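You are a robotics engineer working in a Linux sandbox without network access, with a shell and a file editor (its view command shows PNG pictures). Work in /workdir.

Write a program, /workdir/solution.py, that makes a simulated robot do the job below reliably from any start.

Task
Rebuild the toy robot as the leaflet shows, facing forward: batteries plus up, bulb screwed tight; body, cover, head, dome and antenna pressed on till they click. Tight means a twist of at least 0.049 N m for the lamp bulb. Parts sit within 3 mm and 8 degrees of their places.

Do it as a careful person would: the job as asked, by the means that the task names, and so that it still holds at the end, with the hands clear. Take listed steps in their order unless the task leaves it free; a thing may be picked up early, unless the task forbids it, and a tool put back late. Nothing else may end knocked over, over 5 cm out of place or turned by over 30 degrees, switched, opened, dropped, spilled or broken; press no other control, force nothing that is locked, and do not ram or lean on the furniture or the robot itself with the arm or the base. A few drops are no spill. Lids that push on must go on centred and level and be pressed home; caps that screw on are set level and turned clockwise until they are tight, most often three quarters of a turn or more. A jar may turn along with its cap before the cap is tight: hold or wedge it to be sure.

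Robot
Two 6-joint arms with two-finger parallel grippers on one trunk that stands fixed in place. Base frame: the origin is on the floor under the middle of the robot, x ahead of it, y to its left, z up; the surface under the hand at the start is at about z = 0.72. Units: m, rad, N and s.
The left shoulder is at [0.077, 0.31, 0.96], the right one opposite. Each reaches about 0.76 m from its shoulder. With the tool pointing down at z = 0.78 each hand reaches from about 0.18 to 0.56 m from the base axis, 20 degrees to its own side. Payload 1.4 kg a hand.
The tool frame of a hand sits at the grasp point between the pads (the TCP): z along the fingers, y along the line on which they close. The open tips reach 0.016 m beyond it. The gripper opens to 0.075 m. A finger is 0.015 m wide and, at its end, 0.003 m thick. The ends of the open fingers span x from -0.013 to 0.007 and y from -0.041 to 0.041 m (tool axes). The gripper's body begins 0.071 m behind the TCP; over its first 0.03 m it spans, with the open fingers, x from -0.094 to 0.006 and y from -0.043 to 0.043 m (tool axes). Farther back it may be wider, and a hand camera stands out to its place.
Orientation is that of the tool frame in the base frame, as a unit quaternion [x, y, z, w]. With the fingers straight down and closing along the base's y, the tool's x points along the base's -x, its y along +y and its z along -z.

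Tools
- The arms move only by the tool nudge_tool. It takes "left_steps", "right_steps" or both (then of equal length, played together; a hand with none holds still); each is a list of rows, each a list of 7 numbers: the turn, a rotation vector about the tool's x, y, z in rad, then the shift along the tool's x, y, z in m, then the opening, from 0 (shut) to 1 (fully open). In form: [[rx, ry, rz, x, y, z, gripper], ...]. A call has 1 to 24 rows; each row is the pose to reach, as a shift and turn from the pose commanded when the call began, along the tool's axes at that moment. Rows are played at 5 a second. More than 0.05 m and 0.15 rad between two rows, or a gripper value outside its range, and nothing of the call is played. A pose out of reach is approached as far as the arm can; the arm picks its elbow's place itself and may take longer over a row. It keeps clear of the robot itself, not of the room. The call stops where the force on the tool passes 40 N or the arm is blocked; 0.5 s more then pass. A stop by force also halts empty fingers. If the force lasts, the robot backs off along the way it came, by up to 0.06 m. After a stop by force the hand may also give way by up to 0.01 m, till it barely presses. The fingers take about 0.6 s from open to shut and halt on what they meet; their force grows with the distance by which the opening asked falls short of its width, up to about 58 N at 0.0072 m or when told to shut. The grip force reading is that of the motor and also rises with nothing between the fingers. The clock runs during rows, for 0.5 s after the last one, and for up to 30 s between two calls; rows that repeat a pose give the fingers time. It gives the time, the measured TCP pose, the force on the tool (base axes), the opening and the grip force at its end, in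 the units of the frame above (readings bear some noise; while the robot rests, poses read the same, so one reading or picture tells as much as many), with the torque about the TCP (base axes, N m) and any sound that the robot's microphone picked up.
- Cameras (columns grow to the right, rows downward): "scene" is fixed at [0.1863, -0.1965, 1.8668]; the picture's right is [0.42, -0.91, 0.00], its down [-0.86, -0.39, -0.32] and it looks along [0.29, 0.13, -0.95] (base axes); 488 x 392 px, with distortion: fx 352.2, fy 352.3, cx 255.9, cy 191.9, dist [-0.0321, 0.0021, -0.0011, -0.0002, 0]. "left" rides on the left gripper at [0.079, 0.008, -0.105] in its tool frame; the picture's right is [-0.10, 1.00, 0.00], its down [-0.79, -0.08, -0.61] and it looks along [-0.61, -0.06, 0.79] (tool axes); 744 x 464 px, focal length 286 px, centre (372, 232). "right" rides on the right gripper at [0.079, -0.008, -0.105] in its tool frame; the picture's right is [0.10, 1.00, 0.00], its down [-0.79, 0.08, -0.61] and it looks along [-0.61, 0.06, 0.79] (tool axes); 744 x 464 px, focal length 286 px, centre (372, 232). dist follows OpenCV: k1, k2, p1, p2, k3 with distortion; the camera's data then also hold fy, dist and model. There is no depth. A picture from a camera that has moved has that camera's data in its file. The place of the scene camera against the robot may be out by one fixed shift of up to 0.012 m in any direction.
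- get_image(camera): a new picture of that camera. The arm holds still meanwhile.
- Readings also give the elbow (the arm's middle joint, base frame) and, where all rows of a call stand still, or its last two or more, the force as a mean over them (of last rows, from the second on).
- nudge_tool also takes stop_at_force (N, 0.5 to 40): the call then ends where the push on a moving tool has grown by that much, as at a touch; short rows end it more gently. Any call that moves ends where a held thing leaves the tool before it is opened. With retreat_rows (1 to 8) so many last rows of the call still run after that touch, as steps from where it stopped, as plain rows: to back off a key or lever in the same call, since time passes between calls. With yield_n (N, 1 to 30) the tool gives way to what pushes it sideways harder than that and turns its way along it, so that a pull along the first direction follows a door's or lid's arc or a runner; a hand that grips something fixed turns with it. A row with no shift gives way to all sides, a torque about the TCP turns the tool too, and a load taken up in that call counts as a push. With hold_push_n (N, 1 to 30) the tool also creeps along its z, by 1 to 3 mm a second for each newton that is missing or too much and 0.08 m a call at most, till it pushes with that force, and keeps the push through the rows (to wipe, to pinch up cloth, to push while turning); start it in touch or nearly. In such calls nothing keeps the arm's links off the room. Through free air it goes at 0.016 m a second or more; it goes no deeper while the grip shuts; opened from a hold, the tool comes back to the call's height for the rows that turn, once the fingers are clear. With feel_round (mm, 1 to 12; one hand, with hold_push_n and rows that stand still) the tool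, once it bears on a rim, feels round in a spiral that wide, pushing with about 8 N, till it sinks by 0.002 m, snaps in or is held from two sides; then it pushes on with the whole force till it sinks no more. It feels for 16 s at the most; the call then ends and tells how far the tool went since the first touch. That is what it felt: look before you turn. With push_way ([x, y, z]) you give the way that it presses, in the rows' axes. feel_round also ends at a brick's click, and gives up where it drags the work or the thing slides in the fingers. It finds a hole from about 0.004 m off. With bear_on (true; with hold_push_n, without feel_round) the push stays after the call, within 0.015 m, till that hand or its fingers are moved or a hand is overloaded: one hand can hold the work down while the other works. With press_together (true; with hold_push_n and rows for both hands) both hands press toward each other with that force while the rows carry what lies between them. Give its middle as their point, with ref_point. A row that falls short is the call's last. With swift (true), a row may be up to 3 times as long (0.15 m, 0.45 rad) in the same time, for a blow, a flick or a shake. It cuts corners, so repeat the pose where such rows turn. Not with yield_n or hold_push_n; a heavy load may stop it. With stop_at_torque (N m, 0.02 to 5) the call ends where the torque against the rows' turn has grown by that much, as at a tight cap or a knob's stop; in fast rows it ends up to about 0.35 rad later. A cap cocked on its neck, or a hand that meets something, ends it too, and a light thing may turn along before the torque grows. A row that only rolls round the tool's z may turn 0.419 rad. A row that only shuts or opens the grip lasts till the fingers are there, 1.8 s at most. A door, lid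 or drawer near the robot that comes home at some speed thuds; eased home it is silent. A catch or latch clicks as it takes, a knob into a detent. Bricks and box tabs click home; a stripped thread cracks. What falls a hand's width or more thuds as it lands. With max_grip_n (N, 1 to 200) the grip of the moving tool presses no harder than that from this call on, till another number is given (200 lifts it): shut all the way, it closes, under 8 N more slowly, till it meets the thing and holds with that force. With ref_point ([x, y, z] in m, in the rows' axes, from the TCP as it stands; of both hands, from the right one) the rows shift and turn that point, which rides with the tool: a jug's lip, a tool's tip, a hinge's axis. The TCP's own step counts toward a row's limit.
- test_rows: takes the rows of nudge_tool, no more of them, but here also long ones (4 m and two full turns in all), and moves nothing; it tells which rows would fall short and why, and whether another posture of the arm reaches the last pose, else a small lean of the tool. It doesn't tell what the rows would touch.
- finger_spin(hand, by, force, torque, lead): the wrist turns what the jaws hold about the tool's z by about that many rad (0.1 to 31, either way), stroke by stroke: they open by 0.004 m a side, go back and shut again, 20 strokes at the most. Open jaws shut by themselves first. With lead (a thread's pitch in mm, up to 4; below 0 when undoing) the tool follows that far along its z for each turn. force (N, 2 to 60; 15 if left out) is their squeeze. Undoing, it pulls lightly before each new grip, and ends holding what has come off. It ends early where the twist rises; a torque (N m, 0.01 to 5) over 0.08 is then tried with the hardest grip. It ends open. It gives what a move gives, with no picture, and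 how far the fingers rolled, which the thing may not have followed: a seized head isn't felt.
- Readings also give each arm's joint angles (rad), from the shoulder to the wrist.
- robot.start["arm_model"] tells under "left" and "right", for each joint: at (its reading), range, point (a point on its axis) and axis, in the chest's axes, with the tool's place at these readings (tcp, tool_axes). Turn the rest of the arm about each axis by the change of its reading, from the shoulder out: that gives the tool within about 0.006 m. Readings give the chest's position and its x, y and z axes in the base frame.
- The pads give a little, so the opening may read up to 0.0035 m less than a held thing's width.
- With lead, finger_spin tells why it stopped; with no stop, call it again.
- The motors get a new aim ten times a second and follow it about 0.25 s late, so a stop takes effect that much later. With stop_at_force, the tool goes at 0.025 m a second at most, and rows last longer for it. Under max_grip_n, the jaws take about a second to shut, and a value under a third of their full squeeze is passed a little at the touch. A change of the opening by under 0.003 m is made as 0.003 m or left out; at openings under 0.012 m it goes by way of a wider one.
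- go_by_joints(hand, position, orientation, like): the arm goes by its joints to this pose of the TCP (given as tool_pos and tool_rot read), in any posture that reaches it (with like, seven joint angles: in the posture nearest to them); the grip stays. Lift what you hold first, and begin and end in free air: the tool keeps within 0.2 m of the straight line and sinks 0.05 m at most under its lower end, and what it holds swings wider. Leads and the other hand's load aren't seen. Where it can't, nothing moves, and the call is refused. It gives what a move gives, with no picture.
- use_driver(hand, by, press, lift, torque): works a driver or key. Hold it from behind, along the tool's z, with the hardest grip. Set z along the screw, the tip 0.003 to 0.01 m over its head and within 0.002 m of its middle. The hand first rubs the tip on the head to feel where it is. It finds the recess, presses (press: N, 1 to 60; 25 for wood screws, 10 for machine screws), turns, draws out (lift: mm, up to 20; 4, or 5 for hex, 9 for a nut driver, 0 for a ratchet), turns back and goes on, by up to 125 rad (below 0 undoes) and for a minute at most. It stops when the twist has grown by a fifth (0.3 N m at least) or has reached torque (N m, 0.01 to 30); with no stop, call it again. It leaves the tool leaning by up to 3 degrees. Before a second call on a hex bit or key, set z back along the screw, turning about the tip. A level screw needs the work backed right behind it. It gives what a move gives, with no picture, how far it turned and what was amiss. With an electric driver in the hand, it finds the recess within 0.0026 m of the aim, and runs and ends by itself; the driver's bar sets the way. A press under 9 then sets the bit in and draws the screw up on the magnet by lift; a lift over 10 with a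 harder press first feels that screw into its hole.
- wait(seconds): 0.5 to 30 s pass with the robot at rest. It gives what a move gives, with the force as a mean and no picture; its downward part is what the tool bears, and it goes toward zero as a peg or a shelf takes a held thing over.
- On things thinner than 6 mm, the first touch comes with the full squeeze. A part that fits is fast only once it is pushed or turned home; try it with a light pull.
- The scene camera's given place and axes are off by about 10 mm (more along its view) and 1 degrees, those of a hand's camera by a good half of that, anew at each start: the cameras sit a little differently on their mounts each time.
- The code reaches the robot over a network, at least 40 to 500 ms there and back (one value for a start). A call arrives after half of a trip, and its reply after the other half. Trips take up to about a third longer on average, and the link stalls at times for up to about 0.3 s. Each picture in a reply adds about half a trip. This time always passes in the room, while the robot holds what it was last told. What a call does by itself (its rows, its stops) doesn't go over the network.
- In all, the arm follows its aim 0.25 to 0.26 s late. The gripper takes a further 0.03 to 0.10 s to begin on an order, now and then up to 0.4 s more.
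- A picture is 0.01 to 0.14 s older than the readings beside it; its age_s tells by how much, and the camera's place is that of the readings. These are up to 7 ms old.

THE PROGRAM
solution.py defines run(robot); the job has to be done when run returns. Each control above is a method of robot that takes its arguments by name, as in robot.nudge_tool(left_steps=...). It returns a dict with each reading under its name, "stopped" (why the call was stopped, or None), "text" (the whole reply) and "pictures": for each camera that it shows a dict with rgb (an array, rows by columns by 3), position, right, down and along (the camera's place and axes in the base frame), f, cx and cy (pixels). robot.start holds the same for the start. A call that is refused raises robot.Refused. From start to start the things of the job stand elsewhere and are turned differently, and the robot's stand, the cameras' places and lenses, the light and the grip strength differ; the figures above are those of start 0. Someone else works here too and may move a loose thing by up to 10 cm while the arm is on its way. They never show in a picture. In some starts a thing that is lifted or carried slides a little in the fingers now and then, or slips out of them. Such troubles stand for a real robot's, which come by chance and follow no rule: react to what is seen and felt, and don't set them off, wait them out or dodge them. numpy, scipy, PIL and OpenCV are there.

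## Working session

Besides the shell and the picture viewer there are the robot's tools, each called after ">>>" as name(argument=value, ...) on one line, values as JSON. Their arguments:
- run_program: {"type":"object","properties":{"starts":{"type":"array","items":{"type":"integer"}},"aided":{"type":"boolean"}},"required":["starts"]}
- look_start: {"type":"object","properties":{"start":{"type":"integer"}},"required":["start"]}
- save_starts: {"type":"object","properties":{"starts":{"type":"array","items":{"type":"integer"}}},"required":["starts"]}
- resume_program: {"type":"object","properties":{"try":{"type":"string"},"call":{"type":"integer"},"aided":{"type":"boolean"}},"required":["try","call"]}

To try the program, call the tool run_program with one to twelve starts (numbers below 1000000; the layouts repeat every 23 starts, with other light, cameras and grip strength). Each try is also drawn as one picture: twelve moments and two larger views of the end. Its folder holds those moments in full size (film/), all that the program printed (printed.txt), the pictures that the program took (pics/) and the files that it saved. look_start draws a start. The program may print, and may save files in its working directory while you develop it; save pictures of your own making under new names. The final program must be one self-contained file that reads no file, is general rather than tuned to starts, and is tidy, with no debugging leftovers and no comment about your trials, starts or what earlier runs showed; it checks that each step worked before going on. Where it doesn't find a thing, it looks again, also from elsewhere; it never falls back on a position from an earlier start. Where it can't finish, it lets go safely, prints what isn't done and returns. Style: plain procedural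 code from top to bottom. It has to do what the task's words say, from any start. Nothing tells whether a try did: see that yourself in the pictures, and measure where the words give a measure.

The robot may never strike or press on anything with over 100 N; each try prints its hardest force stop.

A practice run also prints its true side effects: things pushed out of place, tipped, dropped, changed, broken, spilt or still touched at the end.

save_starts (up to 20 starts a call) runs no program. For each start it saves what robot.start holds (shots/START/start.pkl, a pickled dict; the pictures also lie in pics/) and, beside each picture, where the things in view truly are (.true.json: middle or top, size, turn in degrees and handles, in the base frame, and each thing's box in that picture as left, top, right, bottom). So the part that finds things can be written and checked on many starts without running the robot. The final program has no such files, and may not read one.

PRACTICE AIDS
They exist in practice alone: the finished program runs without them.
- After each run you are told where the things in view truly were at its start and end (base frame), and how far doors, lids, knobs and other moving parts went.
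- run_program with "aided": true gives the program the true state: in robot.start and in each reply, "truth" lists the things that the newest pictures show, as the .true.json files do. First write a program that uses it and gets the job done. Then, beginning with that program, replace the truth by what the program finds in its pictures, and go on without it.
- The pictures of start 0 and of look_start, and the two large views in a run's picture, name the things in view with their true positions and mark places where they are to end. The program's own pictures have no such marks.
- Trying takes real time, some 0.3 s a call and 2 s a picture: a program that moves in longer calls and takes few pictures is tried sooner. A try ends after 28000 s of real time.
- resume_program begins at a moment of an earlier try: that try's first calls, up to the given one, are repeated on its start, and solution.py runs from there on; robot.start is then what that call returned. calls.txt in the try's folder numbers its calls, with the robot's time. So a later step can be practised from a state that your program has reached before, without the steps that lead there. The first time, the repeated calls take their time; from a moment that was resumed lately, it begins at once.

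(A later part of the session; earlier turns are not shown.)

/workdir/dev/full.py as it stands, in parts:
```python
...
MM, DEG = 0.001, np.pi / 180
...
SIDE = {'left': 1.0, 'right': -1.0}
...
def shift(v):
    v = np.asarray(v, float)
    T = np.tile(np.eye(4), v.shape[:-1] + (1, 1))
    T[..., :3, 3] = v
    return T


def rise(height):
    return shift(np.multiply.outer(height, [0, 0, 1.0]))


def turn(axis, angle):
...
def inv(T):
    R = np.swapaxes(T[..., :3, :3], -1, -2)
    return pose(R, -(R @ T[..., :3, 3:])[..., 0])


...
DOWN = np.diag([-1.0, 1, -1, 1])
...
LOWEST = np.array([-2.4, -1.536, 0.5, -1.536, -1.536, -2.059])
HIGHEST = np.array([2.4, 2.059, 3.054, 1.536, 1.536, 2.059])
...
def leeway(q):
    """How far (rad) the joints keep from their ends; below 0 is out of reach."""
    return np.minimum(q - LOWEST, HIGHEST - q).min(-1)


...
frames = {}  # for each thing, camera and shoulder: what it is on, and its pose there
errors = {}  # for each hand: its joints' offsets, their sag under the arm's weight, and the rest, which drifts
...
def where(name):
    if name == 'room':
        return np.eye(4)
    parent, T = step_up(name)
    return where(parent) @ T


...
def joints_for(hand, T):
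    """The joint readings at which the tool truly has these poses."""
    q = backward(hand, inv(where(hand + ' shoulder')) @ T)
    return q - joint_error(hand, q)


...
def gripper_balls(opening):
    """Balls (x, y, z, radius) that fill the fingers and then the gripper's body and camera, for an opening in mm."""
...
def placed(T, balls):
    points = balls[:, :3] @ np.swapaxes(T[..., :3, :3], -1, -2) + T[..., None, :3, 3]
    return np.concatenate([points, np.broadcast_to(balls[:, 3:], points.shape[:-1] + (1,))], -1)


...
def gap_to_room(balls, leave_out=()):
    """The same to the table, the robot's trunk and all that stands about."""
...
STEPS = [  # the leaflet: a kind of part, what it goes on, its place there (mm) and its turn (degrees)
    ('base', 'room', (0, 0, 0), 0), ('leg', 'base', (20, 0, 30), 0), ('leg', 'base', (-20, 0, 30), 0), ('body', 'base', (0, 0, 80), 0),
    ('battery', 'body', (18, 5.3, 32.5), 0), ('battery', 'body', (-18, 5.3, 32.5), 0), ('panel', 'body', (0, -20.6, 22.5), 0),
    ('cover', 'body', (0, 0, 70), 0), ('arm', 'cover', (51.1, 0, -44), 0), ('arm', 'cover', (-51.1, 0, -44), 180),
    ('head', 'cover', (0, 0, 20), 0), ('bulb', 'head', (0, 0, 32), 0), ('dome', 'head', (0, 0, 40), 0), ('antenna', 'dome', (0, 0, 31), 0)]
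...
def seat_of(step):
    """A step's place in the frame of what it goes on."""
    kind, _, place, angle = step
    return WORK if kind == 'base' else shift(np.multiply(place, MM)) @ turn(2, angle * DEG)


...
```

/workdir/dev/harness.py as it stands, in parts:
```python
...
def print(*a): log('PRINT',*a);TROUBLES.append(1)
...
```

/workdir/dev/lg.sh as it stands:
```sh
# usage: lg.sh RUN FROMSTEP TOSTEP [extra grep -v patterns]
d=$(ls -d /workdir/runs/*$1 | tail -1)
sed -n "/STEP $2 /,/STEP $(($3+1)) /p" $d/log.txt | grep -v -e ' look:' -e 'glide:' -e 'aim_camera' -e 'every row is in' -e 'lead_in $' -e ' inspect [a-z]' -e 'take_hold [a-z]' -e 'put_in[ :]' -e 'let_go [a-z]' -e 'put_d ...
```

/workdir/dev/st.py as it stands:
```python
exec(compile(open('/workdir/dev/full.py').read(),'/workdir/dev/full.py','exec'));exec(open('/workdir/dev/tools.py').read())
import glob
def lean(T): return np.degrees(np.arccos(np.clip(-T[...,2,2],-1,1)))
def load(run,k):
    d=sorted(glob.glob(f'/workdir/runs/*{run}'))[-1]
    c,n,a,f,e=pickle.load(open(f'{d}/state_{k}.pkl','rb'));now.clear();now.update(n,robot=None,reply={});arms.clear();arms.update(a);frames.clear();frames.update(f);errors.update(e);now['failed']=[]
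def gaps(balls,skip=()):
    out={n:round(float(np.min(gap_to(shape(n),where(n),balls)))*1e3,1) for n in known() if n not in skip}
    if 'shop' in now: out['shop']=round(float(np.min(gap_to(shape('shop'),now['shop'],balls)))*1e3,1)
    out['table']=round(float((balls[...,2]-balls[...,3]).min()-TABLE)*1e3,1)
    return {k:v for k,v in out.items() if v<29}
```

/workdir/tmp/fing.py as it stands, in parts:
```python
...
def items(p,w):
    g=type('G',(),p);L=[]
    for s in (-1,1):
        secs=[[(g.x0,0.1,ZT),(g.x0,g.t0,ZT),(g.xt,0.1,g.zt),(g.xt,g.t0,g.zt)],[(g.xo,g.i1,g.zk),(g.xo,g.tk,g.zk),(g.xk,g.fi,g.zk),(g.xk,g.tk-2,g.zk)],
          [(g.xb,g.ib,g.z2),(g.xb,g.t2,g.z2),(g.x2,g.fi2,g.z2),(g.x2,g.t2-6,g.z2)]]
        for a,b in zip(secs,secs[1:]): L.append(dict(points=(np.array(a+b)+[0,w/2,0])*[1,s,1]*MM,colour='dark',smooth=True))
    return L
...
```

```bash
cd /workdir && W=200 bash dev/lg.sh 019_start8 3 3 bring | grep -v -e locate -e recover -e make_way | sed -n '20,48p'; echo; W=200 bash dev/lg.sh 019_start8 11 11 bring | grep -v -e locate -e recover -e make_way | head -75
```

```text
[341] plan: None
[341] way_out: body -> body left way [0. 1. 0.] travel 46 cost 0.4
[341] shove body est [597, 157, 760] y-90 t89 true [603, 171, 762] y-89 t90
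[354] push_along: [-0.3 0.4 -0.2 -1.5 0.7 0.5] F[1.3, -0.2, -0.8]
[361] adopt: body q0.89 rivals 0 est [598, 198, 760] y-90 t89 true [603, 212, 762] y-88 t90
[361] inspect: body True doubt 1.7 rivals 0 est [598, 198, 760] y-90 t89 true [603, 212, 762] y-88 t90
[361] shove: est [598, 198, 760] y-90 t89 true [603, 212, 762] y-88 t90
[364] inspect: body True doubt 1.4 rivals 0 est [598, 197, 760] y-90 t89 true [603, 212, 762] y-88 t90
[364] plan: None
[364] way_out: body -> body left way [-0.01  1.    0.  ] travel 46 cost 0.4
[364] shove body est [598, 197, 760] y-90 t89 true [603, 212, 762] y-88 t90
[375] push_along: [-0.2 0.4 -0.2 -1.2 0.6 0.3] F[-1.2, -1.1, -0.3]
[382] inspect: body True doubt 1.5 rivals 0 est [599, 235, 754] y-77 t89 true [602, 249, 756] y-76 t90
[382] shove: est [599, 235, 754] y-77 t89 true [602, 249, 756] y-76 t90
[385] inspect: body True doubt 1.4 rivals 0 est [599, 235, 754] y-77 t89 true [602, 249, 756] y-76 t90
[385] plan: body cost 7.9 left w70 lean 53>52 last False to [0.36 0.18 0.76] pad [-6. 15. 35.]
[401] take_hold: width 69.7/70.0 force 35.2 off [-0.0 0.3 -0.0 -0.3 -0.0 0.1]
[403] check_hold body 0.82 moved [1.2 0.4 -1.2 14.7 -0.3 12.2] w69.3 est [599, 235, 767] y-77 t88 true [601, 250, 768] y-76 t89
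[403] plan: body cost 7.4 left w70 lean 53>52 last False to [0.29 0.13 0.76] pad [-3. 33. 35.]
[407] check_hold body 0.88 moved [-0.1 0.2 0.2 -0.0 -0.1 0.1] w69.3 est [331, 130, 782] y-78 t90 true [334, 138, 781] y-53 t89
[411] let_go: est [331, 130, 760] y-110 t90 true [334, 138, 781] y-53 t89
[416] inspect: body True doubt 1.2 rivals 0 est [328, 129, 759] y-147 t90 true [335, 137, 759] y-117 t90
[416] plan: body cost 3.9 left w53 lean 0>0 last False to [0.32 0.1  0.76] pad [-32.   0.  34.]
[423] take_hold: width 52.8/52.6 force 35.7 off [0.1 -0.0 0.1 0.6 -0.0 -0.8]
[424] TEXT nudge_tool stopped in row 9 (left hand): the held thing left the tool; the commanded pose is now the measured one
[425] PRINT Trouble: the left arm was stopped (stopped in row 9 (left hand): the held thing left the tool; the commanded pose is now the measured one).
[431] inspect: body True doubt 1.2 rivals 0 est [330, 128, 758] y-164 t90 true [337, 136, 759] y-116 t90
[431] plan: body cost 3.9 left w53 lean 8>8 last False to [0.32 0.1  0.76] pad [-32.   0.  34.]
[438] take_hold: width 52.8/52.6 force 36.3 off [0.0 0.1 0.0 0.3 -0.0 0.5]

[803] ======== STEP 11 ('bulb', 'head', (0, 0, 32), 0)
[806] inspect: bulb True doubt 1.6 rivals 0 est [599, -303, 727] y40 t91 true [617, -287, 728] y41 t90
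[806] plan: None
[806] way_out: bulb -> rack right way [-0.02 -1.    0.  ] travel 28 cost 0.0
[806] shove rack est [488, -292, 762] y-91 t0 true [507, -280, 762] y-90 t0
[820] push_along: [0.4 0.1 0.5 -1.8 3.5 -2.4] F[-6.0, -1.5, -1.2]
[826] inspect: rack True doubt 1.5 rivals 0 est [488, -318, 762] y-94 t0 true [506, -306, 762] y-92 t0
[826] shove: est [488, -318, 762] y-94 t0 true [506, -306, 762] y-92 t0
[829] inspect: bulb True doubt 1.5 rivals 0 est [599, -303, 727] y40 t91 true [617, -287, 728] y41 t90
[829] plan: bulb cost 9.0 right w15 lean 22>23 last False to [0.32 0.14 0.73] pad [-0. 12. 16.]
[848] take_hold: width 14.1/14.6 force 16.1 off [-0.0 0.1 0.1 0.4 0.0 0.7]
[850] check_hold bulb 0.72 moved [0.0 -3.1 0.3 1.8 0.2 -1.6] w14.1 est [603, -302, 765] y39 t87 true [622, -286, 768] y40 t88
[850] plan: bulb cost 6.7 right w14 lean 23>19 last False to [0.32 0.14 0.73] pad [-0. 12. 19.]
[856] check_hold bulb 0.84 moved [0.1 2.5 0.2 0.1 -0.1 0.9] w14.1 est [328, 126, 748] y68 t93 true [334, 134, 748] y67 t92
[860] let_go: est [330, 128, 727] y68 t90 true [334, 134, 748] y67 t92
[867] inspect: bulb True doubt 1.2 rivals 0 est [331, 127, 727] y68 t92 true [338, 135, 727] y68 t90
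[867] plan: bulb cost 3.9 left w15 lean 2>90 last True to [ 0.32 -0.04  0.92] pad [-0. 12. 21.]
[875] take_hold: width 14.1/14.6 force 13.0 off [0.0 -0.2 0.0 -1.1 0.0 -0.3]
[877] check_hold bulb 0.81 moved [-0.0 0.2 -0.4 -0.4 -0.1 0.5] w14.1 est [331, 127, 757] y68 t92 true [337, 136, 757] y70 t90
[877] plan: bulb cost 3.2 left w14 lean 2>90 last True to [ 0.32 -0.04  0.92] pad [ 0. 12. 20.]
[881] check_hold bulb 0.63 moved [-0.0 0.2 0.2 0.0 -0.0 0.0] w14.1 est [318, -40, 957] y-136 t0 true [329, -31, 956] y34 t2
[886] off [2.1 0.2 0.0 -1.6 -0.4 19.3] doubt 0.54
[889] off [0.6 0.1 0.0 -0.4 0.2 12.5] doubt 0.49
[891] dip: 7.5 z 927.0 F[0.0, 0.7, 0.6]
[893] off [-0.6 -0.3 0.0 0.1 -0.1 4.5] doubt 0.55
[893] lead_in: True
[893] lower_in 
[896] off [1.1 -0.1 0.0 0.1 -0.2 4.1] doubt 0.53
[896] lower_in: True
[899] let_go: est [318, -40, 941] y-137 t1 true [328, -32, 941] y33 t1
[899] finish 
[901] off [0.6 -1.0 0.0 0.5 -0.3 4.1] doubt 0.69
[901] screw_tight 
[901] PRINT Trouble: no hand can turn the bulb.
[901] finish 
[903] off [0.6 -1.0 0.0 0.5 -0.3 4.1] doubt 0.51
[903] screw_tight 
[903] PRINT Trouble: no hand can turn the bulb.
[903] finish 
[905] off [0.5 -1.1 0.0 0.5 -0.3 4.1] doubt 0.43
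[905] screw_tight 
[905] PRINT Trouble: no hand can turn the bulb.
[905] finish 
[907] off [0.5 -1.1 0.0 0.5 -0.3 4.0] doubt 0.38
[907] screw_tight 
[907] PRINT Trouble: no hand can turn the bulb.
[907] finish 
[909] off [0.5 -1.1 0.0 0.4 -0.2 4.0] doubt 0.34
[909] PRINT Trouble: the bulb is not in its seat.
[912] inspect: bulb True doubt 1.2 rivals 0 est [318, -40, 941] y-138 t2 true [328, -32, 941] y33 t1
[912] plan: bulb cost 1.4 right w15 lean 13>14 last True to [ 0.32 -0.04  0.92] pad [-0.  0. 30.]
[919] take_hold: width 14.1/14.6 force 11.7 off [0.0 0.0 0.0 0.3 0.0 -0.4]
[921] check_hold bulb 0.83 moved [0.1 -1.3 -0.1 -0.8 -0.0 -0.1] w14.1 est [319, -41, 970] y102 t0 true [328, -32, 969] y33 t0
[921] plan: bulb cost 0.7 right w14 lean 13>12 last True to [ 0.32 -0.04  0.92] pad [ 0.  0. 30.]
[924] check_hold bulb 0.81 moved [0.0 -1.0 -0.1 -0.7 -0.1 -0.2] w14.1 est [319, -41, 958] y-136 t1 true [329, -33, 957] y10 t2
[929] off [-0.4 0.1 0.0 -0.6 0.8 20.3] doubt 0.54
[935] off [-0.1 0.6 0.0 -0.4 0.0 13.1] doubt 0.43
[940] dip: 7.8 z 926.7 F[-1.0, 0.0, -0.6]
[942] off [-0.2 -0.7 0.0 -0.2 0.1 4.0] doubt 0.43
[942] lead_in: True
[942] lower_in 
[945] off [-0.2 0.6 0.0 0.3 0.0 4.1] doubt 0.43
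[945] lower_in: True
[948] let_go: est [318, -41, 941] y-136 t1 true [328, -33, 941] y9 t1
[948] finish 
[950] off [0.1 -0.3 0.0 0.5 0.0 3.9] doubt 0.55
[950] screw_tight 
[962] off [-0.3 0.2 0.0 0.5 -0.4 3.4] doubt 0.43
[970] off [-0.2 -0.0 0.0 0.4 -0.6 3.2] doubt 0.43
[978] off [-0.4 -0.1 0.0 0.4 -0.5 2.7] doubt 0.42
[984] off [-0.5 -0.0 0.0 0.6 -0.6 2.3] doubt 0.41
[991] off [-0.5 0.2 0.0 0.5 -0.6 2.1] doubt 0.41
[999] off [-0.4 0.2 0.0 0.6 -0.6 2.0] doubt 0.41
[1006] off [-0.5 0.4 0.0 0.6 -0.5 1.8] doubt 0.41
[1013] off [-0.6 0.6 0.0 0.6 -0.5 1.6] doubt 0.42
```

```bash
cd /workdir && W=220 bash dev/lg.sh 019_start8 11 12 bring | grep -v -e locate -e recover -e make_way | sed -n '76,104p'; echo; W=220 bash dev/lg.sh 019_start17 11 11 bring | grep -v -e locate -e recover -e make_way | head -52 | cut -c1-180
```

```text
[1020] off [-0.6 0.7 0.0 0.6 -0.4 1.3] doubt 0.42
[1026] off [-0.6 0.8 0.0 0.4 -0.5 0.8] doubt 0.41
[1028] TEXT finger_spin fingers rolled: 0.07 / strokes: 2 / stopped: the twist at the wrist rose to the torque asked for
[1031] TEXT nudge_tool heard: pop
[1031] screw_tight: True
[1031] finish: False
[1031] finish 
[1033] off [-0.6 0.8 0.0 0.4 -0.5 0.8] doubt 0.41
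[1033] finish: True
[1033] ======== STEP 12 ('dome', 'head', (0, 0, 40), 0)
[1037] inspect: dome True doubt 1.4 rivals 0 est [314, -220, 739] y21 t137 true [330, -213, 739] y-44 t134
[1037] plan: dome cost 5.5 right w40 lean 24>23 last False to [ 0.32 -0.31  0.74] pad [-0.  1. 12.]
[1042] PRINT Trouble: the dome is not where it was.
[1048] inspect: dome True doubt 1.4 rivals 0 est [307, -235, 739] y-26 t137 true [323, -227, 739] y-40 t137
[1048] plan: dome cost 5.6 right w40 lean 24>23 last False to [ 0.32 -0.31  0.74] pad [ 0. -2. 14.]
[1054] take_hold: width 38.5/39.6 force 16.2 off [-0.0 0.1 -0.0 -0.2 -0.0 1.2]
[1056] check_hold dome 0.88 moved [-0.1 1.2 0.4 -0.3 -0.0 0.2] w38.5 est [306, -233, 769] y154 t136 true [322, -227, 769] y-37 t136
[1056] plan: dome cost 5.3 right w38 lean 24>21 last False to [ 0.32 -0.31  0.74] pad [ 0. -4. 14.]
[1059] check_hold dome 0.85 moved [-0.2 -0.2 0.1 0.1 -0.0 -0.1] w38.5 est [318, -330, 761] y180 t90 true [337, -323, 760] y1 t91
[1063] let_go: est [318, -331, 740] y180 t90 true [337, -323, 760] y1 t91
[1067] inspect: dome True doubt 1.4 rivals 0 est [317, -331, 740] y179 t89 true [335, -323, 740] y1 t90
[1067] plan: dome cost 2.6 right w40 lean 37>52 last True to [ 0.32 -0.04  0.93] pad [-0.  8. 19.]
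[1069] TEXT test_rows right hand would fall short: row 19, 20 (row 19: joint 6 at its end (1 is at the shoulder); short by 0.006 m and 3.107 rad; another posture of the arm reaches the last pose)
[1076] take_hold: width 38.7/39.6 force 17.4 off [0.0 0.1 -0.1 -0.7 0.1 0.4]
[1078] check_hold dome 0.84 moved [-0.2 0.8 0.2 0.9 -0.3 0.5] w38.7 est [315, -330, 770] y-1 t90 true [333, -323, 770] y0 t90
[1078] plan: dome cost 2.0 right w39 lean 37>53 last True to [ 0.32 -0.04  0.93] pad [ 0.  8. 19.]
[1082] check_hold dome 0.89 moved [-0.5 0.6 -0.1 0.6 0.1 -0.5] w38.7 est [317, -41, 984] y-137 t1 true [329, -33, 984] y153 t1
[1087] off [-0.8 0.0 0.0 0.3 -0.8 33.5] doubt 0.65
[1090] off [0.1 0.0 0.0 -0.3 0.2 7.2] doubt 0.40

[742] ======== STEP 11 ('bulb', 'head', (0, 0, 32), 0)
[745] inspect: bulb True doubt 2.3 rivals 0 est [476, -442, 727] y-119 t89 true [482, -446, 727] y-28 t90
[745] plan: bulb cost 7.7 right w15 lean 1>0 last False to [ 0.33 -0.2   0.73] pad [  0. -12.  19.]
[754] take_hold: width 14.0/14.6 force 10.2 off [-0.0 0.2 0.0 1.4 0.0 2.8]
[756] check_hold bulb 0.70 moved [0.0 2.7 -0.5 -0.5 0.1 0.2] w14.0 est [478, -442, 758] y61 t86 true [483, -446, 758] y68 t90
[756] plan: bulb cost 6.4 right w14 lean 2>3 last False to [ 0.33 -0.2   0.73] pad [ -0. -14.  19.]
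[759] check_hold bulb 0.66 moved [0.0 -1.0 0.1 -0.3 0.0 0.8] w14.0 est [330, -212, 748] y180 t91 true [335, -218, 749] y-79 t94
[763] let_go: est [328, -212, 726] y180 t90 true [335, -218, 749] y-79 t94
[767] inspect: bulb True doubt 1.8 rivals 0 est [326, -214, 727] y-180 t88 true [332, -218, 728] y179 t90
[767] plan: bulb cost 3.8 right w15 lean 6>83 last True to [ 0.32 -0.04  0.92] pad [-0. 12. 23.]
[775] take_hold: width 14.0/14.6 force 11.7 off [0.0 0.3 -0.1 0.8 -0.0 -0.1]
[777] check_hold bulb 0.78 moved [0.1 2.7 0.2 0.3 0.2 2.3] w14.0 est [328, -215, 754] y-0 t92 true [334, -218, 756] y180 t90
[777] plan: bulb cost 2.4 right w14 lean 6>86 last True to [ 0.32 -0.04  0.92] pad [-0. 14. 23.]
[781] check_hold bulb 0.68 moved [0.0 2.4 -0.2 0.8 0.0 -0.8] w14.0 est [325, -42, 956] y-135 t2 true [334, -47, 956] y-83 t2
[786] off [-0.4 -0.0 0.0 0.3 5.1 19.1] doubt 0.42
[789] off [-0.1 0.6 0.0 0.1 -0.3 12.2] doubt 0.37
[794] dip: 6.6 z 925.8 F[0.1, -0.3, 1.3]
[796] off [-0.3 -0.5 0.0 0.2 -0.1 4.0] doubt 0.37
[796] lead_in: True
[796] lower_in 
[799] off [0.5 1.4 0.0 -0.6 -0.3 3.9] doubt 0.39
[799] lower_in: True
[802] let_go: est [322, -38, 940] y-134 t1 true [329, -43, 941] y-82 t0
[802] finish 
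[804] off [0.3 -0.2 0.0 -0.1 -0.0 3.9] doubt 0.64
[804] screw_tight 
[819] off [-2.4 -0.1 0.0 -1.3 -1.2 1.6] doubt 2.12
[827] off [-2.3 -0.5 0.0 -1.4 -1.2 1.2] doubt 1.57
[835] off [-2.3 -0.6 0.0 -1.4 -1.1 0.5] doubt 1.37
[837] TEXT finger_spin fingers rolled: 0.401 / strokes: 1
[847] off [-2.4 -0.5 0.0 -1.4 -1.1 0.3] doubt 1.28
[849] TEXT finger_spin fingers rolled: 0.401 / strokes: 1
[859] off [-2.3 -0.4 0.0 -1.3 -1.2 0.1] doubt 1.17
[862] TEXT finger_spin fingers rolled: 0.105 / strokes: 2 / stopped: the twist at the wrist rose to the torque asked for
[865] TEXT nudge_tool stopped in row 10 (right hand): the held thing left the tool; the commanded pose is now the measured one
[866] PRINT Trouble: the right arm was stopped (stopped in row 10 (right hand): the held thing left the tool; the commanded pose is now the measured one).
[867] finish 
[869] off [-2.2 -0.2 0.0 -0.6 -1.0 1.6] doubt 0.73
[869] screw_tight 
[887] off [-3.2 -2.0 0.0 -2.0 0.2 6.1] doubt 2.68
[895] off [-3.4 -3.5 0.0 -3.1 -0.1 6.4] doubt 2.00
[903] off [-4.9 -5.5 0.0 -4.0 1.2 7.0] doubt 2.82
[909] TEXT nudge_tool heard: pop
[911] off [-10.9 -12.6 0.0 -8.2 2.9 9.1] doubt 2.94
[919] off [-10.9 -12.6 0.0 -8.2 2.8 9.1] doubt 3.04
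[919] PRINT Trouble: a pose is out of the right arm's reach.
[919] finish 
[921] off [-10.9 -12.6 0.0 -8.2 2.8 9.1] doubt 3.04
[921] PRINT Trouble: the bulb is not in its seat.
[1011] PRINT Trouble: no bulb is to be seen.
[1105] PRINT Trouble: no bulb is to be seen.
[1105] stand_clear 
```

```bash
cd /workdir && cat > dev/rec.py <<'EOF'
import sys,glob,pickle,numpy as np
d=sorted(glob.glob(f'/workdir/runs/*{sys.argv[1]}'))[-1];REC,SNAP=pickle.load(open(d+'/rec.pkl','rb'))
for c,n,k,r,b,w in REC:
    if int(sys.argv[2])<=c<=int(sys.argv[3]) and n not in('get_image','test_rows'):
        h=k.get('hand') or ('left' if 'left_steps' in k else 'right');rows=k.get(h+'_steps')
        print(c,n[:6],w,h[0],f"rows {len(rows)} g{rows[-1][6]*75:.1f}" if rows else '',{a:v for a,v in k.items() if a in('max_grip_n','by')} or '','t',r['t'],'w',r[h+'_gripper_width'],'f',r[h+'_finger_force'],r[h+'_tool_pos'],r[h+'_ft_force'],r[h+'_wrist_torque'][2],'q6',r[h+'_joint angles'][6])
EOF
python dev/rec.py 019_start8 1018 1032; python dev/rec.py 019_start17 855 866
```

```text
1018 nudge_ screw_tight r rows 18 g32.6  t 1875.2 w 0.0321 f 0.1 [0.3252, -0.031, 0.9523] [0.9, 0.4, -0.8] -0.06 q6 0.138
1021 nudge_ screw_tight r rows 1 g0.0 {'max_grip_n': 9} t 1878.1 w 0.0143 f 7.3 [0.3251, -0.0306, 0.9524] [3.7, 3.0, 2.0] -0.06 q6 0.138
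1022 nudge_ screw_tight r rows 19 g0.0  t 1882.5 w 0.0143 f 7.7 [0.3275, -0.029, 0.9523] [-1.2, -1.9, -0.3] 0.08 q6 1.848
1023 nudge_ screw_tight r rows 1 g32.6  t 1883.5 w 0.0323 f 0.1 [0.3278, -0.0292, 0.9523] [0.2, 0.3, 0.1] 0.01 q6 1.848
1024 nudge_ screw_tight r rows 18 g32.6  t 1887.7 w 0.0323 f 0.0 [0.3249, -0.0311, 0.9517] [-1.3, 0.3, 0.3] -0.04 q6 0.131
1027 nudge_ inch r rows 8 g32.6  t 1891.0 w 0.0323 f 0.0 [0.3242, -0.0304, 0.9517] [-0.1, -0.2, -0.5] -0.06 q6 0.131
1028 finger screw_tight r  {'by': 0.4} t 1952.9 w 0.0748 f 0.1 [0.3306, -0.0288, 0.9242] [0.8, 1.5, 1.1] 0.06 q6 1.504
1029 go_by_ screw_tight r   t 1953.7 w 0.0748 f 0.0 [0.3304, -0.0287, 0.9246] [2.1, 1.7, 0.4] -0.01 q6 1.503
1030 nudge_ screw_tight r rows 1 g32.6  t 1956.4 w 0.0559 f 11.8 [0.33, -0.0296, 0.9243] [0.2, 1.0, 0.8] 0.02 q6 1.503
1031 nudge_ glide r rows 10 g32.6  t 1959.0 w 0.0559 f 12.0 [0.3298, -0.0318, 0.958] [-1.3, 0.0, -1.6] 0.01 q6 1.501
855 nudge_ screw_tight r rows 19 g0.0  t 1845.3 w 0.0143 f 10.5 [0.3271, -0.035, 0.9523] [0.7, -0.7, 1.0] 0.09 q6 2.044
856 nudge_ screw_tight r rows 1 g32.6  t 1846.5 w 0.0322 f 0.0 [0.3275, -0.0348, 0.9527] [0.0, 0.2, -1.3] -0.01 q6 2.049
857 nudge_ screw_tight r rows 19 g32.6  t 1851.1 w 0.0322 f 0.2 [0.3267, -0.0357, 0.952] [-0.2, 1.7, -1.2] -0.04 q6 0.138
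860 nudge_ inch r rows 8 g32.6  t 1855.0 w 0.0322 f 0.3 [0.327, -0.0351, 0.9515] [-1.7, -3.1, -2.3] 0.0 q6 0.136
861 nudge_ inch r rows 8 g32.6  t 1857.4 w 0.0322 f 0.1 [0.3278, -0.0348, 0.9516] [2.5, 0.7, -0.5] 0.04 q6 0.129
862 finger screw_tight r  {'by': 0.4} t 1905.4 w 0.0749 f 0.2 [0.3295, -0.0401, 0.9239] [-2.9, -2.6, -1.5] -0.05 q6 1.058
863 go_by_ screw_tight r   t 1906.5 w 0.0749 f 0.1 [0.3292, -0.0396, 0.9242] [-0.8, -0.8, -1.0] -0.01 q6 1.058
864 nudge_ screw_tight r rows 1 g32.6  t 1908.5 w 0.059 f 10.4 [0.3296, -0.0392, 0.9245] [-1.8, -0.6, -0.7] -0.01 q6 1.059
865 nudge_ glide r rows 10 g32.6  t 1911.5 w 0.0385 f 0.1 [0.3316, -0.0415, 0.9593] [0.2, 1.0, -0.1] -0.02 q6 1.056
866 go_by_ glide r   t 1912.5 w 0.0333 f 0.2 [0.3311, -0.0411, 0.9594] [0.4, -0.5, 0.5] -0.02 q6 1.056
```

```bash
cd /workdir && ls runs | tail -22 | tr '\n' ' '; python dev/rec.py 017_start10 0 2000 | grep -n -e finger -e 'rows 2[0-9]' -e 'rows 1[0-9]' | tail -32 | cut -c1-150; python dev/rec.py 019_start17 835 850 | cut -c1-150
```

```text
014_start2 014_start3 014_start4 015_start106 015_start107 016_start10 016_start19 016_start2 016_start22 016_start4 016_start9 017_start10 018_start10 019_start0 019_start12 019_start16 019_start17 019_start20 019_start21 019_start22 019_start7 019_start8 1:651 nudge_ go r rows 18 g0.0  t 1209.8 w 0.0 f 43.8 [0.4728, -0.2803, 0.7976] [-0.7, 0.9, -0.3] 0.02 q6 -1.782
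3:655 nudge_ go r rows 12 g32.6  t 1216.8 w 0.033 f 0.0 [0.4855, -0.3054, 0.7876] [0.1, 0.0, -0.3] 0.03 q6 -1.234
7:660 nudge_ glide r rows 11 g0.0  t 1226.9 w 0.014 f 11.6 [0.4886, -0.3047, 0.7872] [4.6, 0.1, -0.6] 0.03 q6 -1.26
8:663 nudge_ go r rows 19 g0.0  t 1233.4 w 0.014 f 12.0 [0.3315, -0.0316, 0.9754] [-1.4, -1.8, -0.7] 0.06 q6 -1.751
9:666 nudge_ go l rows 22 g4.0  t 1239.9 w 0.0034 f 0.1 [0.3772, -0.0001, 0.9572] [2.2, 0.7, 1.3] 0.02 q6 0.487
25:694 nudge_ glide r rows 10 g32.6  t 1281.5 w 0.033 f 0.1 [0.3322, -0.034, 0.9554] [1.9, 1.0, 0.4] -0.06 q6 -1.85
27:696 nudge_  r rows 19 g0.0  t 1288.9 w 0.0143 f 7.2 [0.332, -0.0341, 0.9528] [-0.5, -0.2, -0.6] 0.01 q6 -0.152
29:698 nudge_  r rows 18 g32.0  t 1294.3 w 0.0322 f 0.1 [0.3329, -0.0329, 0.9555] [1.1, 2.3, 0.8] -0.07 q6 -1.847
32:703 nudge_  r rows 19 g0.0  t 1305.6 w 0.0143 f 6.8 [0.332, -0.0333, 0.9533] [1.6, 2.8, 1.4] 0.04 q6 -0.14
34:705 nudge_  r rows 18 g32.0  t 1311.0 w 0.0322 f 0.0 [0.3334, -0.0333, 0.9552] [0.8, 0.1, 0.4] -0.03 q6 -1.841
36:709 nudge_  r rows 19 g0.0  t 1319.9 w 0.0143 f 6.6 [0.3317, -0.0342, 0.9529] [-0.9, -0.1, -0.6] 0.02 q6 -0.154
38:711 nudge_  r rows 18 g32.0  t 1325.4 w 0.0322 f 0.1 [0.3336, -0.0327, 0.9554] [1.1, 2.5, 0.7] -0.04 q6 -1.84
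40:715 nudge_  r rows 19 g0.0  t 1333.7 w 0.0146 f 6.6 [0.3317, -0.0345, 0.9529] [2.6, 2.1, 1.9] 0.01 q6 -0.152
42:717 nudge_  r rows 18 g32.0  t 1339.1 w 0.0325 f 0.1 [0.3328, -0.0339, 0.954] [0.8, 0.5, 0.0] -0.01 q6 -1.838
44:721 nudge_  r rows 19 g0.0  t 1347.1 w 0.0143 f 5.2 [0.3327, -0.0343, 0.9518] [1.4, 1.6, 2.1] 0.01 q6 -0.155
46:723 nudge_  r rows 18 g32.0  t 1352.5 w 0.0325 f 0.0 [0.3339, -0.0341, 0.9543] [1.5, 0.6, -0.1] -0.05 q6 -1.836
50:729 nudge_  r rows 19 g0.0  t 1366.0 w 0.0143 f 6.4 [0.3324, -0.0343, 0.9517] [0.0, 0.6, -0.3] 0.04 q6 -0.159
52:731 nudge_  r rows 18 g32.0  t 1371.5 w 0.0322 f 0.1 [0.3342, -0.0337, 0.9531] [-0.5, 0.1, 0.3] -0.05 q6 -1.84
54:735 nudge_  r rows 19 g0.0  t 1379.6 w 0.0143 f 5.7 [0.332, -0.0351, 0.9512] [3.5, 4.0, 2.5] 0.01 q6 -0.162
56:737 nudge_  r rows 18 g32.0  t 1385.1 w 0.0325 f 0.0 [0.3343, -0.0346, 0.9534] [0.4, 1.8, 0.8] -0.01 q6 -1.84
60:743 nudge_  r rows 19 g0.0  t 1398.6 w 0.0146 f 6.6 [0.3314, -0.0354, 0.9512] [-0.1, -0.1, 0.2] 0.06 q6 -0.164
62:745 nudge_  r rows 18 g32.0  t 1404.0 w 0.0315 f 0.1 [0.3346, -0.0345, 0.9534] [0.1, 0.7, 0.3] -0.04 q6 -1.838
66:751 nudge_  r rows 19 g0.0  t 1416.6 w 0.0146 f 5.4 [0.3314, -0.035, 0.9511] [2.4, 1.8, 0.5] 0.01 q6 -0.157
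68:753 nudge_  r rows 18 g32.0  t 1422.2 w 0.0325 f 0.1 [0.3348, -0.0327, 0.9527] [0.0, 1.5, 0.4] -0.05 q6 -1.841
71:758 nudge_  r rows 19 g0.0  t 1432.9 w 0.0143 f 13.0 [0.3309, -0.0356, 0.9509] [1.9, 0.2, -0.2] 0.07 q6 -0.159
73:760 nudge_  r rows 18 g32.0  t 1438.4 w 0.0322 f 0.0 [0.3349, -0.0359, 0.9533] [-2.0, -1.6, -2.6] -0.05 q6 -1.841
77:766 nudge_  r rows 19 g0.0  t 1451.1 w 0.0143 f 14.4 [0.33, -0.0378, 0.9513] [-1.2, -1.2, -0.1] 0.18 q6 -0.178
79:768 nudge_  r rows 18 g32.0  t 1456.5 w 0.0322 f 0.1 [0.3346, -0.0334, 0.9522] [0.4, 1.5, 0.1] 0.0 q6 -1.841
81:772 finger  r  {'by': 0.5} t 1479.4 w 0.0728 f 0.0 [0.3328, -0.0328, 0.9506] [1.1, 1.9, 0.9] -0.07 q6 -1.684
83:776 nudge_ glide r rows 10 g72.8  t 1484.5 w 0.0728 f 0.0 [0.3322, -0.0338, 0.9854] [-1.9, -2.1, -2.2] 0.07 q6 -1.684
836 nudge_ inch r rows 8 g32.6  t 1794.0 w 0.0322 f 0.0 [0.3276, -0.0354, 0.9517] [2.2, 1.8, 1.3] 0.03 q6 0.129
837 finger screw_tight r  {'by': 0.4} t 1800.8 w 0.0234 f 0.4 [0.3287, -0.0352, 0.9512] [6.0, 5.1, 4.0] 0.02 q6 0.478
838 go_by_ screw_tight r   t 1801.8 w 0.0234 f 0.5 [0.3273, -0.035, 0.9514] [-1.5, -1.6, -1.5] 0.01 q6 0.476
839 nudge_ screw_tight r rows 1 g32.6  t 1803.0 w 0.0322 f 0.1 [0.3272, -0.0338, 0.9514] [1.5, 0.3, 0.4] 0.0 q6 0.478
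840 nudge_ inch r rows 8 g32.6  t 1805.4 w 0.0322 f 0.2 [0.3263, -0.0342, 0.9513] [-0.8, -1.9, -0.5] -0.04 q6 0.422
841 nudge_ inch r rows 8 g32.6  t 1807.8 w 0.0322 f 0.0 [0.326, -0.035, 0.9513] [0.4, -0.6, -0.6] 0.0 q6 0.374
842 nudge_ screw_tight r rows 1 g0.0 {'max_grip_n': 9} t 1810.0 w 0.0143 f 12.6 [0.3267, -0.0365, 0.9513] [1.2, 1.2, 0.3] 0.04 q6 0.374
843 nudge_ screw_tight r rows 19 g0.0  t 1814.6 w 0.0143 f 13.0 [0.3266, -0.0337, 0.9526] [0.2, -0.5, 0.8] 0.03 q6 2.04
844 nudge_ screw_tight r rows 1 g32.6  t 1815.8 w 0.0322 f 0.0 [0.3278, -0.0329, 0.9532] [3.6, 2.2, 0.9] 0.08 q6 2.044
845 nudge_ screw_tight r rows 19 g32.6  t 1820.5 w 0.0322 f 0.0 [0.3272, -0.0359, 0.9523] [1.6, 1.0, -0.1] -0.04 q6 0.129
848 nudge_ inch r rows 8 g32.6  t 1824.4 w 0.0322 f 0.0 [0.3282, -0.0346, 0.9518] [0.5, -0.2, 0.2] 0.04 q6 0.131
849 finger screw_tight r  {'by': 0.4} t 1831.3 w 0.0231 f 0.6 [0.3291, -0.0348, 0.9513] [5.9, 5.8, 3.6] 0.1 q6 0.478
850 go_by_ screw_tight r   t 1832.3 w 0.0231 f 0.4 [0.328, -0.0348, 0.9513] [-1.5, -0.4, -1.1] 0.04 q6 0.478
```

```bash
cd /workdir && cat > tmp/a.py <<'EOF'
exec(open('/workdir/dev/st.py').read())
REC,_=pickle.load(open('runs/017_start10/rec.pkl','rb'));print([k for c,n,k,r,b,w in REC if n=='finger_spin'])
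load('019_start8',12);n='bulb';frames[n].update(on='head',pose=seat_of(STEPS[11])@rise(0.004))
half=0.9
rolls = where(n) @ turn(2, np.array([-half,0, half])) @ inv(where(n))
print(np.round(errors['right offset']/DEG,1),np.round(errors['left offset']/DEG,1))
for h in SIDE:
  for a in range(0,360,30):
    g=rise(0.027) @ turn(2, a * DEG) @ DOWN @ shift([1.5 * MM, 0, 0])
    T=np.r_[rolls@where(n)@g,[where(n)@g@rise(-0.03)]];q=joints_for(h,T)
    if leeway(q).min()>-0.1: print(h,a,np.round(leeway(q),2),np.argmin(np.minimum(q - LOWEST, HIGHEST - q),1),np.round(gap_to_room(placed(T,gripper_balls(22)),[n])*1e3))
EOF
export OMP_NUM_THREADS=1 OPENBLAS_NUM_THREADS=1; python tmp/a.py; W=200 bash dev/lg.sh 019_start12 2 2 bring | grep -v -e locate -e recover -e make_way | head -14;  W=200 bash dev/lg.sh 019_start12 7 7 | grep -v -e locate -e recover -e make_way | head -42
```

```text
[{'hand': 'right', 'by': 0.5, 'force': 10, 'torque': 0.07, 'lead': 1.0}]
[-1.2 -0.4  0.2  0.7 -0.4 -2. ] [-0.9  0.3  0.1 -3.1  1.5  0.1]
right 120 [0.17 0.21 0.16 0.09] [5 3 3 3] [ 5.  5.  5. 30.]
right 150 [0.24 0.18 0.17 0.05] [3 3 3 3] [ 5.  5.  5. 30.]
right 180 [0.2  0.16 0.2  0.03] [3 3 3 3] [ 5.  5.  5. 30.]
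right 210 [0.17 0.17 0.24 0.04] [3 3 3 3] [ 5.  5.  5. 30.]
right 240 [0.16 0.21 0.27 0.08] [3 3 3 3] [ 5.  5.  5. 30.]
[137] ======== STEP 2 ('leg', 'base', (-20, 0, 30), 0)
[141] inspect: leg 1 True doubt 2.5 rivals 0 est [492, 194, 761] y179 t0 true [502, 184, 761] y-3 t0
[141] plan: leg 1 cost 0.0 left w30 lean 0>0 last True to [ 0.33 -0.03  0.8 ] pad [ 1.  0. 23.]
[150] take_hold: width 29.7/30.0 force 23.4 off [-0.0 0.1 -0.0 -1.6 -0.0 -2.8]
[152] check_hold leg 1 0.85 moved [-0.1 0.1 0.3 -0.2 -0.1 0.0] w29.7 est [493, 194, 789] y178 t180 true [502, 184, 790] y-3 t0
[152] plan: leg 1 cost 0.0 left w30 lean 0>0 last True to [ 0.33 -0.03  0.8 ] pad [ 3.  0. 26.]
[155] check_hold leg 1 0.92 moved [0.1 -0.3 -0.2 0.1 0.1 -0.2] w29.7 est [329, -28, 852] y-135 t0 true [332, -32, 852] y43 t1
[155] PRINT Trouble: the right camera has no view of the place.
[155] plan: leg 1 cost 0.3 left w30 lean 0>0 last True to [ 0.33 -0.03  0.75] pad [ 3. -0. 24.]
[155] PRINT Trouble: the right arm has no clear way.
[155] plan: leg 1 cost 1.0 left w30 lean 0>0 last True to [ 0.33 -0.03  0.75] pad [-3.  0. 24.]
[158] check_hold leg 1 0.92 moved [0.0 -0.0 -0.1 0.0 0.0 -0.1] w29.7 est [330, -28, 852] y-135 t0 true [333, -32, 852] y43 t0
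[158] PRINT Trouble: the right camera has no view of the place.
[158] plan: leg 1 cost 1.3 left w30 lean 0>0 last True to [ 0.33 -0.03  0.75] pad [ 3.  0. 24.]
[443] ======== STEP 7 ('cover', 'body', (0, 0, 70), 0)
[446] inspect: cover True doubt 2.3 rivals 0 est [556, -188, 751] y-88 t1 true [552, -200, 751] y-90 t0
[446] plan: cover cost 1.4 right w52 lean 30>30 last True to [ 0.32 -0.04  0.87] pad [ 7.  0. 21.]
[454] bring 3 [0.2 -0.4 0.3 3.5 3.3 -9.4] > [0.1 -0.4 0.1 -0.9 0.7 0.4]
[457] PRINT Trouble: the fingers did not get round the cover.
[460] adopt: dome q0.79 rivals 0 est [499, -171, 755] y-11 t0 true [494, -181, 755] y-88 t0
[460] inspect: cover True doubt 2.3 rivals 0 est [555, -188, 751] y-91 t1 true [549, -201, 751] y-93 t0
[460] plan: cover cost 1.6 right w12 lean 14>15 last True to [ 0.32 -0.04  0.87] pad [-0. -0. 37.]
[465] bring 1 [0.2 0.1 -0.6 6.2 -1.9 -17.6] > [0.2 -0.0 -0.1 0.6 0.2 -0.3]
[467] take_hold: width 10.9/12.0 force 33.6 off [-0.0 0.2 0.0 -0.6 -0.0 1.1]
[469] check_hold cover 0.82 moved [0.2 -0.4 -0.5 -1.0 0.4 0.5] w10.9 est [557, -188, 781] y-90 t1 true [549, -200, 781] y-93 t0
[469] plan: cover cost 0.1 right w11 lean 14>15 last True to [ 0.32 -0.04  0.87] pad [ 0. -2. 39.]
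[475] check_hold cover 0.80 moved [-0.3 0.4 -0.3 -0.1 -0.0 0.2] w10.9 est [315, -42, 909] y-134 t1 true [316, -44, 910] y-136 t1
[480] off [-0.4 -0.2 1.0 0.6 -2.5 24.6] doubt 0.44
[483] bring 3 [-0.2 -0.5 -1.0 2.6 -0.8 -15.6] > [0.3 -0.1 -0.1 0.6 0.4 0.2]
[485] off [0.4 -0.2 0.1 -0.3 -0.2 8.5] doubt 0.39
[489] bring 4 [0.4 0.1 -0.1 0.3 -0.0 -1.3] > [0.4 0.2 -0.0 -0.2 0.1 -1.6]
[490] dip: 9.8 z 872.0 F[-0.2, -0.5, 1.1]
[492] off [0.6 -1.0 0.1 0.1 -0.1 2.2] doubt 0.40
[493] press: 3.0 at [316.7 -40.7 871.7] lean 15.7 F[0.3, -0.4, 3.5]
[496] off [0.4 -0.9 0.0 -0.0 -0.5 1.9] doubt 0.40
[496] lead_in: True
[496] lower_in 
[497] press: 6 at [316.6 -41.5 870.5] lean 15.9 F[-0.1, 0.5, 7.7]
[498] press: 11 at [316.1 -41.1 870.1] lean 15.9 F[-0.7, -0.1, 11.7]
[499] TEXT nudge_tool right hand out of reach, approached as far as the arm can: row 2 (row 2: the arm would meet the other arm; short by 0.005 m and 0.017 rad)
[500] PRINT Trouble: the right arm was stopped (out of reach).
[501] plan: cover cost 1.2 right w11 lean 16>15 last True to [ 0.32 -0.04  0.87] pad [ 0. -2. 38.]
[504] check_hold cover 0.82 moved [-0.2 1.3 -0.2 -0.1 -0.0 0.2] w10.9 est [317, -42, 911] y-134 t1 true [318, -45, 911] y-137 t0
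[508] off [-1.1 0.2 0.0 -0.0 -1.0 25.7] doubt 0.41
[512] bring 4 [-0.9 -0.7 -0.0 1.1 -0.1 -16.7] > [-0.3 -0.3 -0.0 -0.5 -0.2 0.8]
[514] off [-0.2 -0.0 -0.0 -1.5 0.5 8.4] doubt 0.38
[518] bring 4 [-0.1 -0.2 0.0 -1.1 -0.3 -1.2] > [0.1 -0.7 -0.3 -0.1 -0.2 0.9]
[519] dip: 7.3 z 871.9 F[-1.7, -0.7, 0.0]
[521] off [-0.3 -1.1 0.4 -0.1 -0.3 2.0] doubt 0.41
[522] press: 3.0 at [317.4 -40.5 871.6] lean 16.1 F[0.6, -1.3, 3.2]
[525] off [-0.2 -0.9 0.5 -0.5 -0.3 1.9] doubt 0.42
[525] lead_in: True
[525] lower_in 
[526] press: 6 at [317.6 -40.9 870.7] lean 16.3 F[0.4, 0.1, 7.0]
[527] press: 11 at [317.  -40.8 870.2] lean 16.4 F[-1.3, -3.2, 12.2]
[528] TEXT nudge_tool right hand out of reach, approached as far as the arm can: row 2 (row 2: the arm would meet the other arm; short by 0.005 m and 0.017 rad)
```

```bash
cd /workdir && sed -n '/STEP 7 /,/STEP 8 /p' runs/019_start12/log.txt | sed -n '1,22p' | cut -c1-200; grep -n 'dome' runs/019_start12/log.txt | head -8 | cut -c1-220;  sed -n '/STEP 2 /,/STEP 3 /p' runs/019_start12/log.txt | sed -n '26,36p' | cut -c1-250; python dev/see.py 019_start12 446 450 456 460
```

```text
[443 919s] ======== STEP 7 ('cover', 'body', (0, 0, 70), 0)
[443 919s] locate 
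[443 919s]  inspect cover
[444 919s]   TEXT test_rows every row is in reach
[445 924s]   aim_camera: right dist 0.191 tilt 40
[446 924s]   look: r rack=0.88 cover=0.83 arm 1=0.87 arm 2=0.75 head=0.78
[446 924s]  inspect: cover True doubt 2.3 rivals 0 est [556, -188, 751] y-88 t1 true [552, -200, 751] y-90 t0
[446 924s] locate: cover
[446 924s] plan: cover cost 1.4 right w52 lean 30>30 last True to [ 0.32 -0.04  0.87] pad [ 7.  0. 21.]
[446 924s] take_hold cover
[448 927s]  TEXT test_rows every row is in reach
[451 933s]  look: r cover=0.76 rack=0.74 arm 1=0.63 arm 2=0.64 bulb=0.60 dome=0.40
[452 936s]   glide: [0.0 1.2 0.1 -6.2 0.3 -4.5] F[2.4, -0.1, 0.2]
[454 941s]  bring 3 [0.2 -0.4 0.3 3.5 3.3 -9.4] > [0.1 -0.4 0.1 -0.9 0.7 0.4]
[455 944s]  glide: [-0.1 1.7 0.0 -5.2 0.6 -14.9] F[-4.6, -0.1, 1.1]
[456 946s]  glide: [0.1 -0.7 0.2 1.6 -0.7 12.6] F[4.8, -0.2, -2.0]
[457 946s]  look: r cover=0.75 rack=0.78 arm 2=0.63 bulb=0.13 dome=0.25
[457 946s] PRINT Trouble: the fingers did not get round the cover.
[457 946s] recover 
[457 946s] locate 
[457 946s]  inspect cover
[458 946s]   TEXT test_rows every row is in reach
18:[20 25s]  adopt: dome q0.77 rivals 0 est [474, -147, 750] y0 t1 true [479, -146, 755] y-88 t0
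25:[23 32s]  look: l rack=0.83 tray=0.93 base=0.86 body=0.89 panel=0.86 cover=0.78 head=0.77 dome=0.87
30:[29 41s]  look: l rack=0.85 tray=0.96 base=0.85 body=0.86 battery 1=0.81 battery 2=0.74 cover=0.79 arm 1=0.77 dome=0.83
39:[40 58s]  look: r rack=0.87 tray=0.82 base=0.79 leg 1=0.83 body=0.75 battery 1=0.63 panel=0.65 cover=0.81 arm 1=0.81 arm 2=0.79 head=0.78 dome=0.80
45:[49 69s]  look: r rack=0.87 base=0.78 cover=0.76 arm 1=0.75 head=0.74 bulb=0.63 dome=0.74 antenna=0.75
47:[52 73s]  look: r rack=0.88 tray=0.83 base=0.73 leg 1=0.78 leg 2=0.73 body=0.71 battery 1=0.59 battery 2=0.63 cover=0.76 arm 1=0.78 head=0.76 bulb=0.63 dome=0.67 antenna=0.67
54:[57 83s]   look: r rack=0.80 tray=0.87 base=0.81 leg 1=0.85 body=0.72 battery 1=0.65 battery 2=0.80 panel=0.71 cover=0.79 arm 1=0.74 dome=0.88
77:[75 116s]  look: r rack=0.80 tray=0.90 base=0.84 panel=0.75 cover=0.62 arm 2=0.63 head=0.65 bulb=0.62 dome=0.77
[155 271s] PRINT Trouble: the right camera has no view of the place.
[155 271s] recover 
[155 271s] plan: leg 1 cost 0.3 left w30 lean 0>0 last True to [ 0.33 -0.03  0.75] pad [ 3. -0. 24.]
[155 271s] put_in leg 1
[155 271s] PRINT Trouble: the right arm has no clear way.
[155 271s] recover 
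[155 271s] plan: leg 1 cost 1.0 left w30 lean 0>0 last True to [ 0.33 -0.03  0.75] pad [-3.  0. 24.]
[155 271s] put_in leg 1
[156 271s]  TEXT test_rows every row is in reach
[158 288s]  look: l leg 1=0.92
[158 288s]  check_hold leg 1 0.92 moved [0.0 -0.0 -0.1 0.0 0.0 -0.1] w29.7 est [330, -28, 852] y-135 t0 true [333, -32, 852] y43 t0
```

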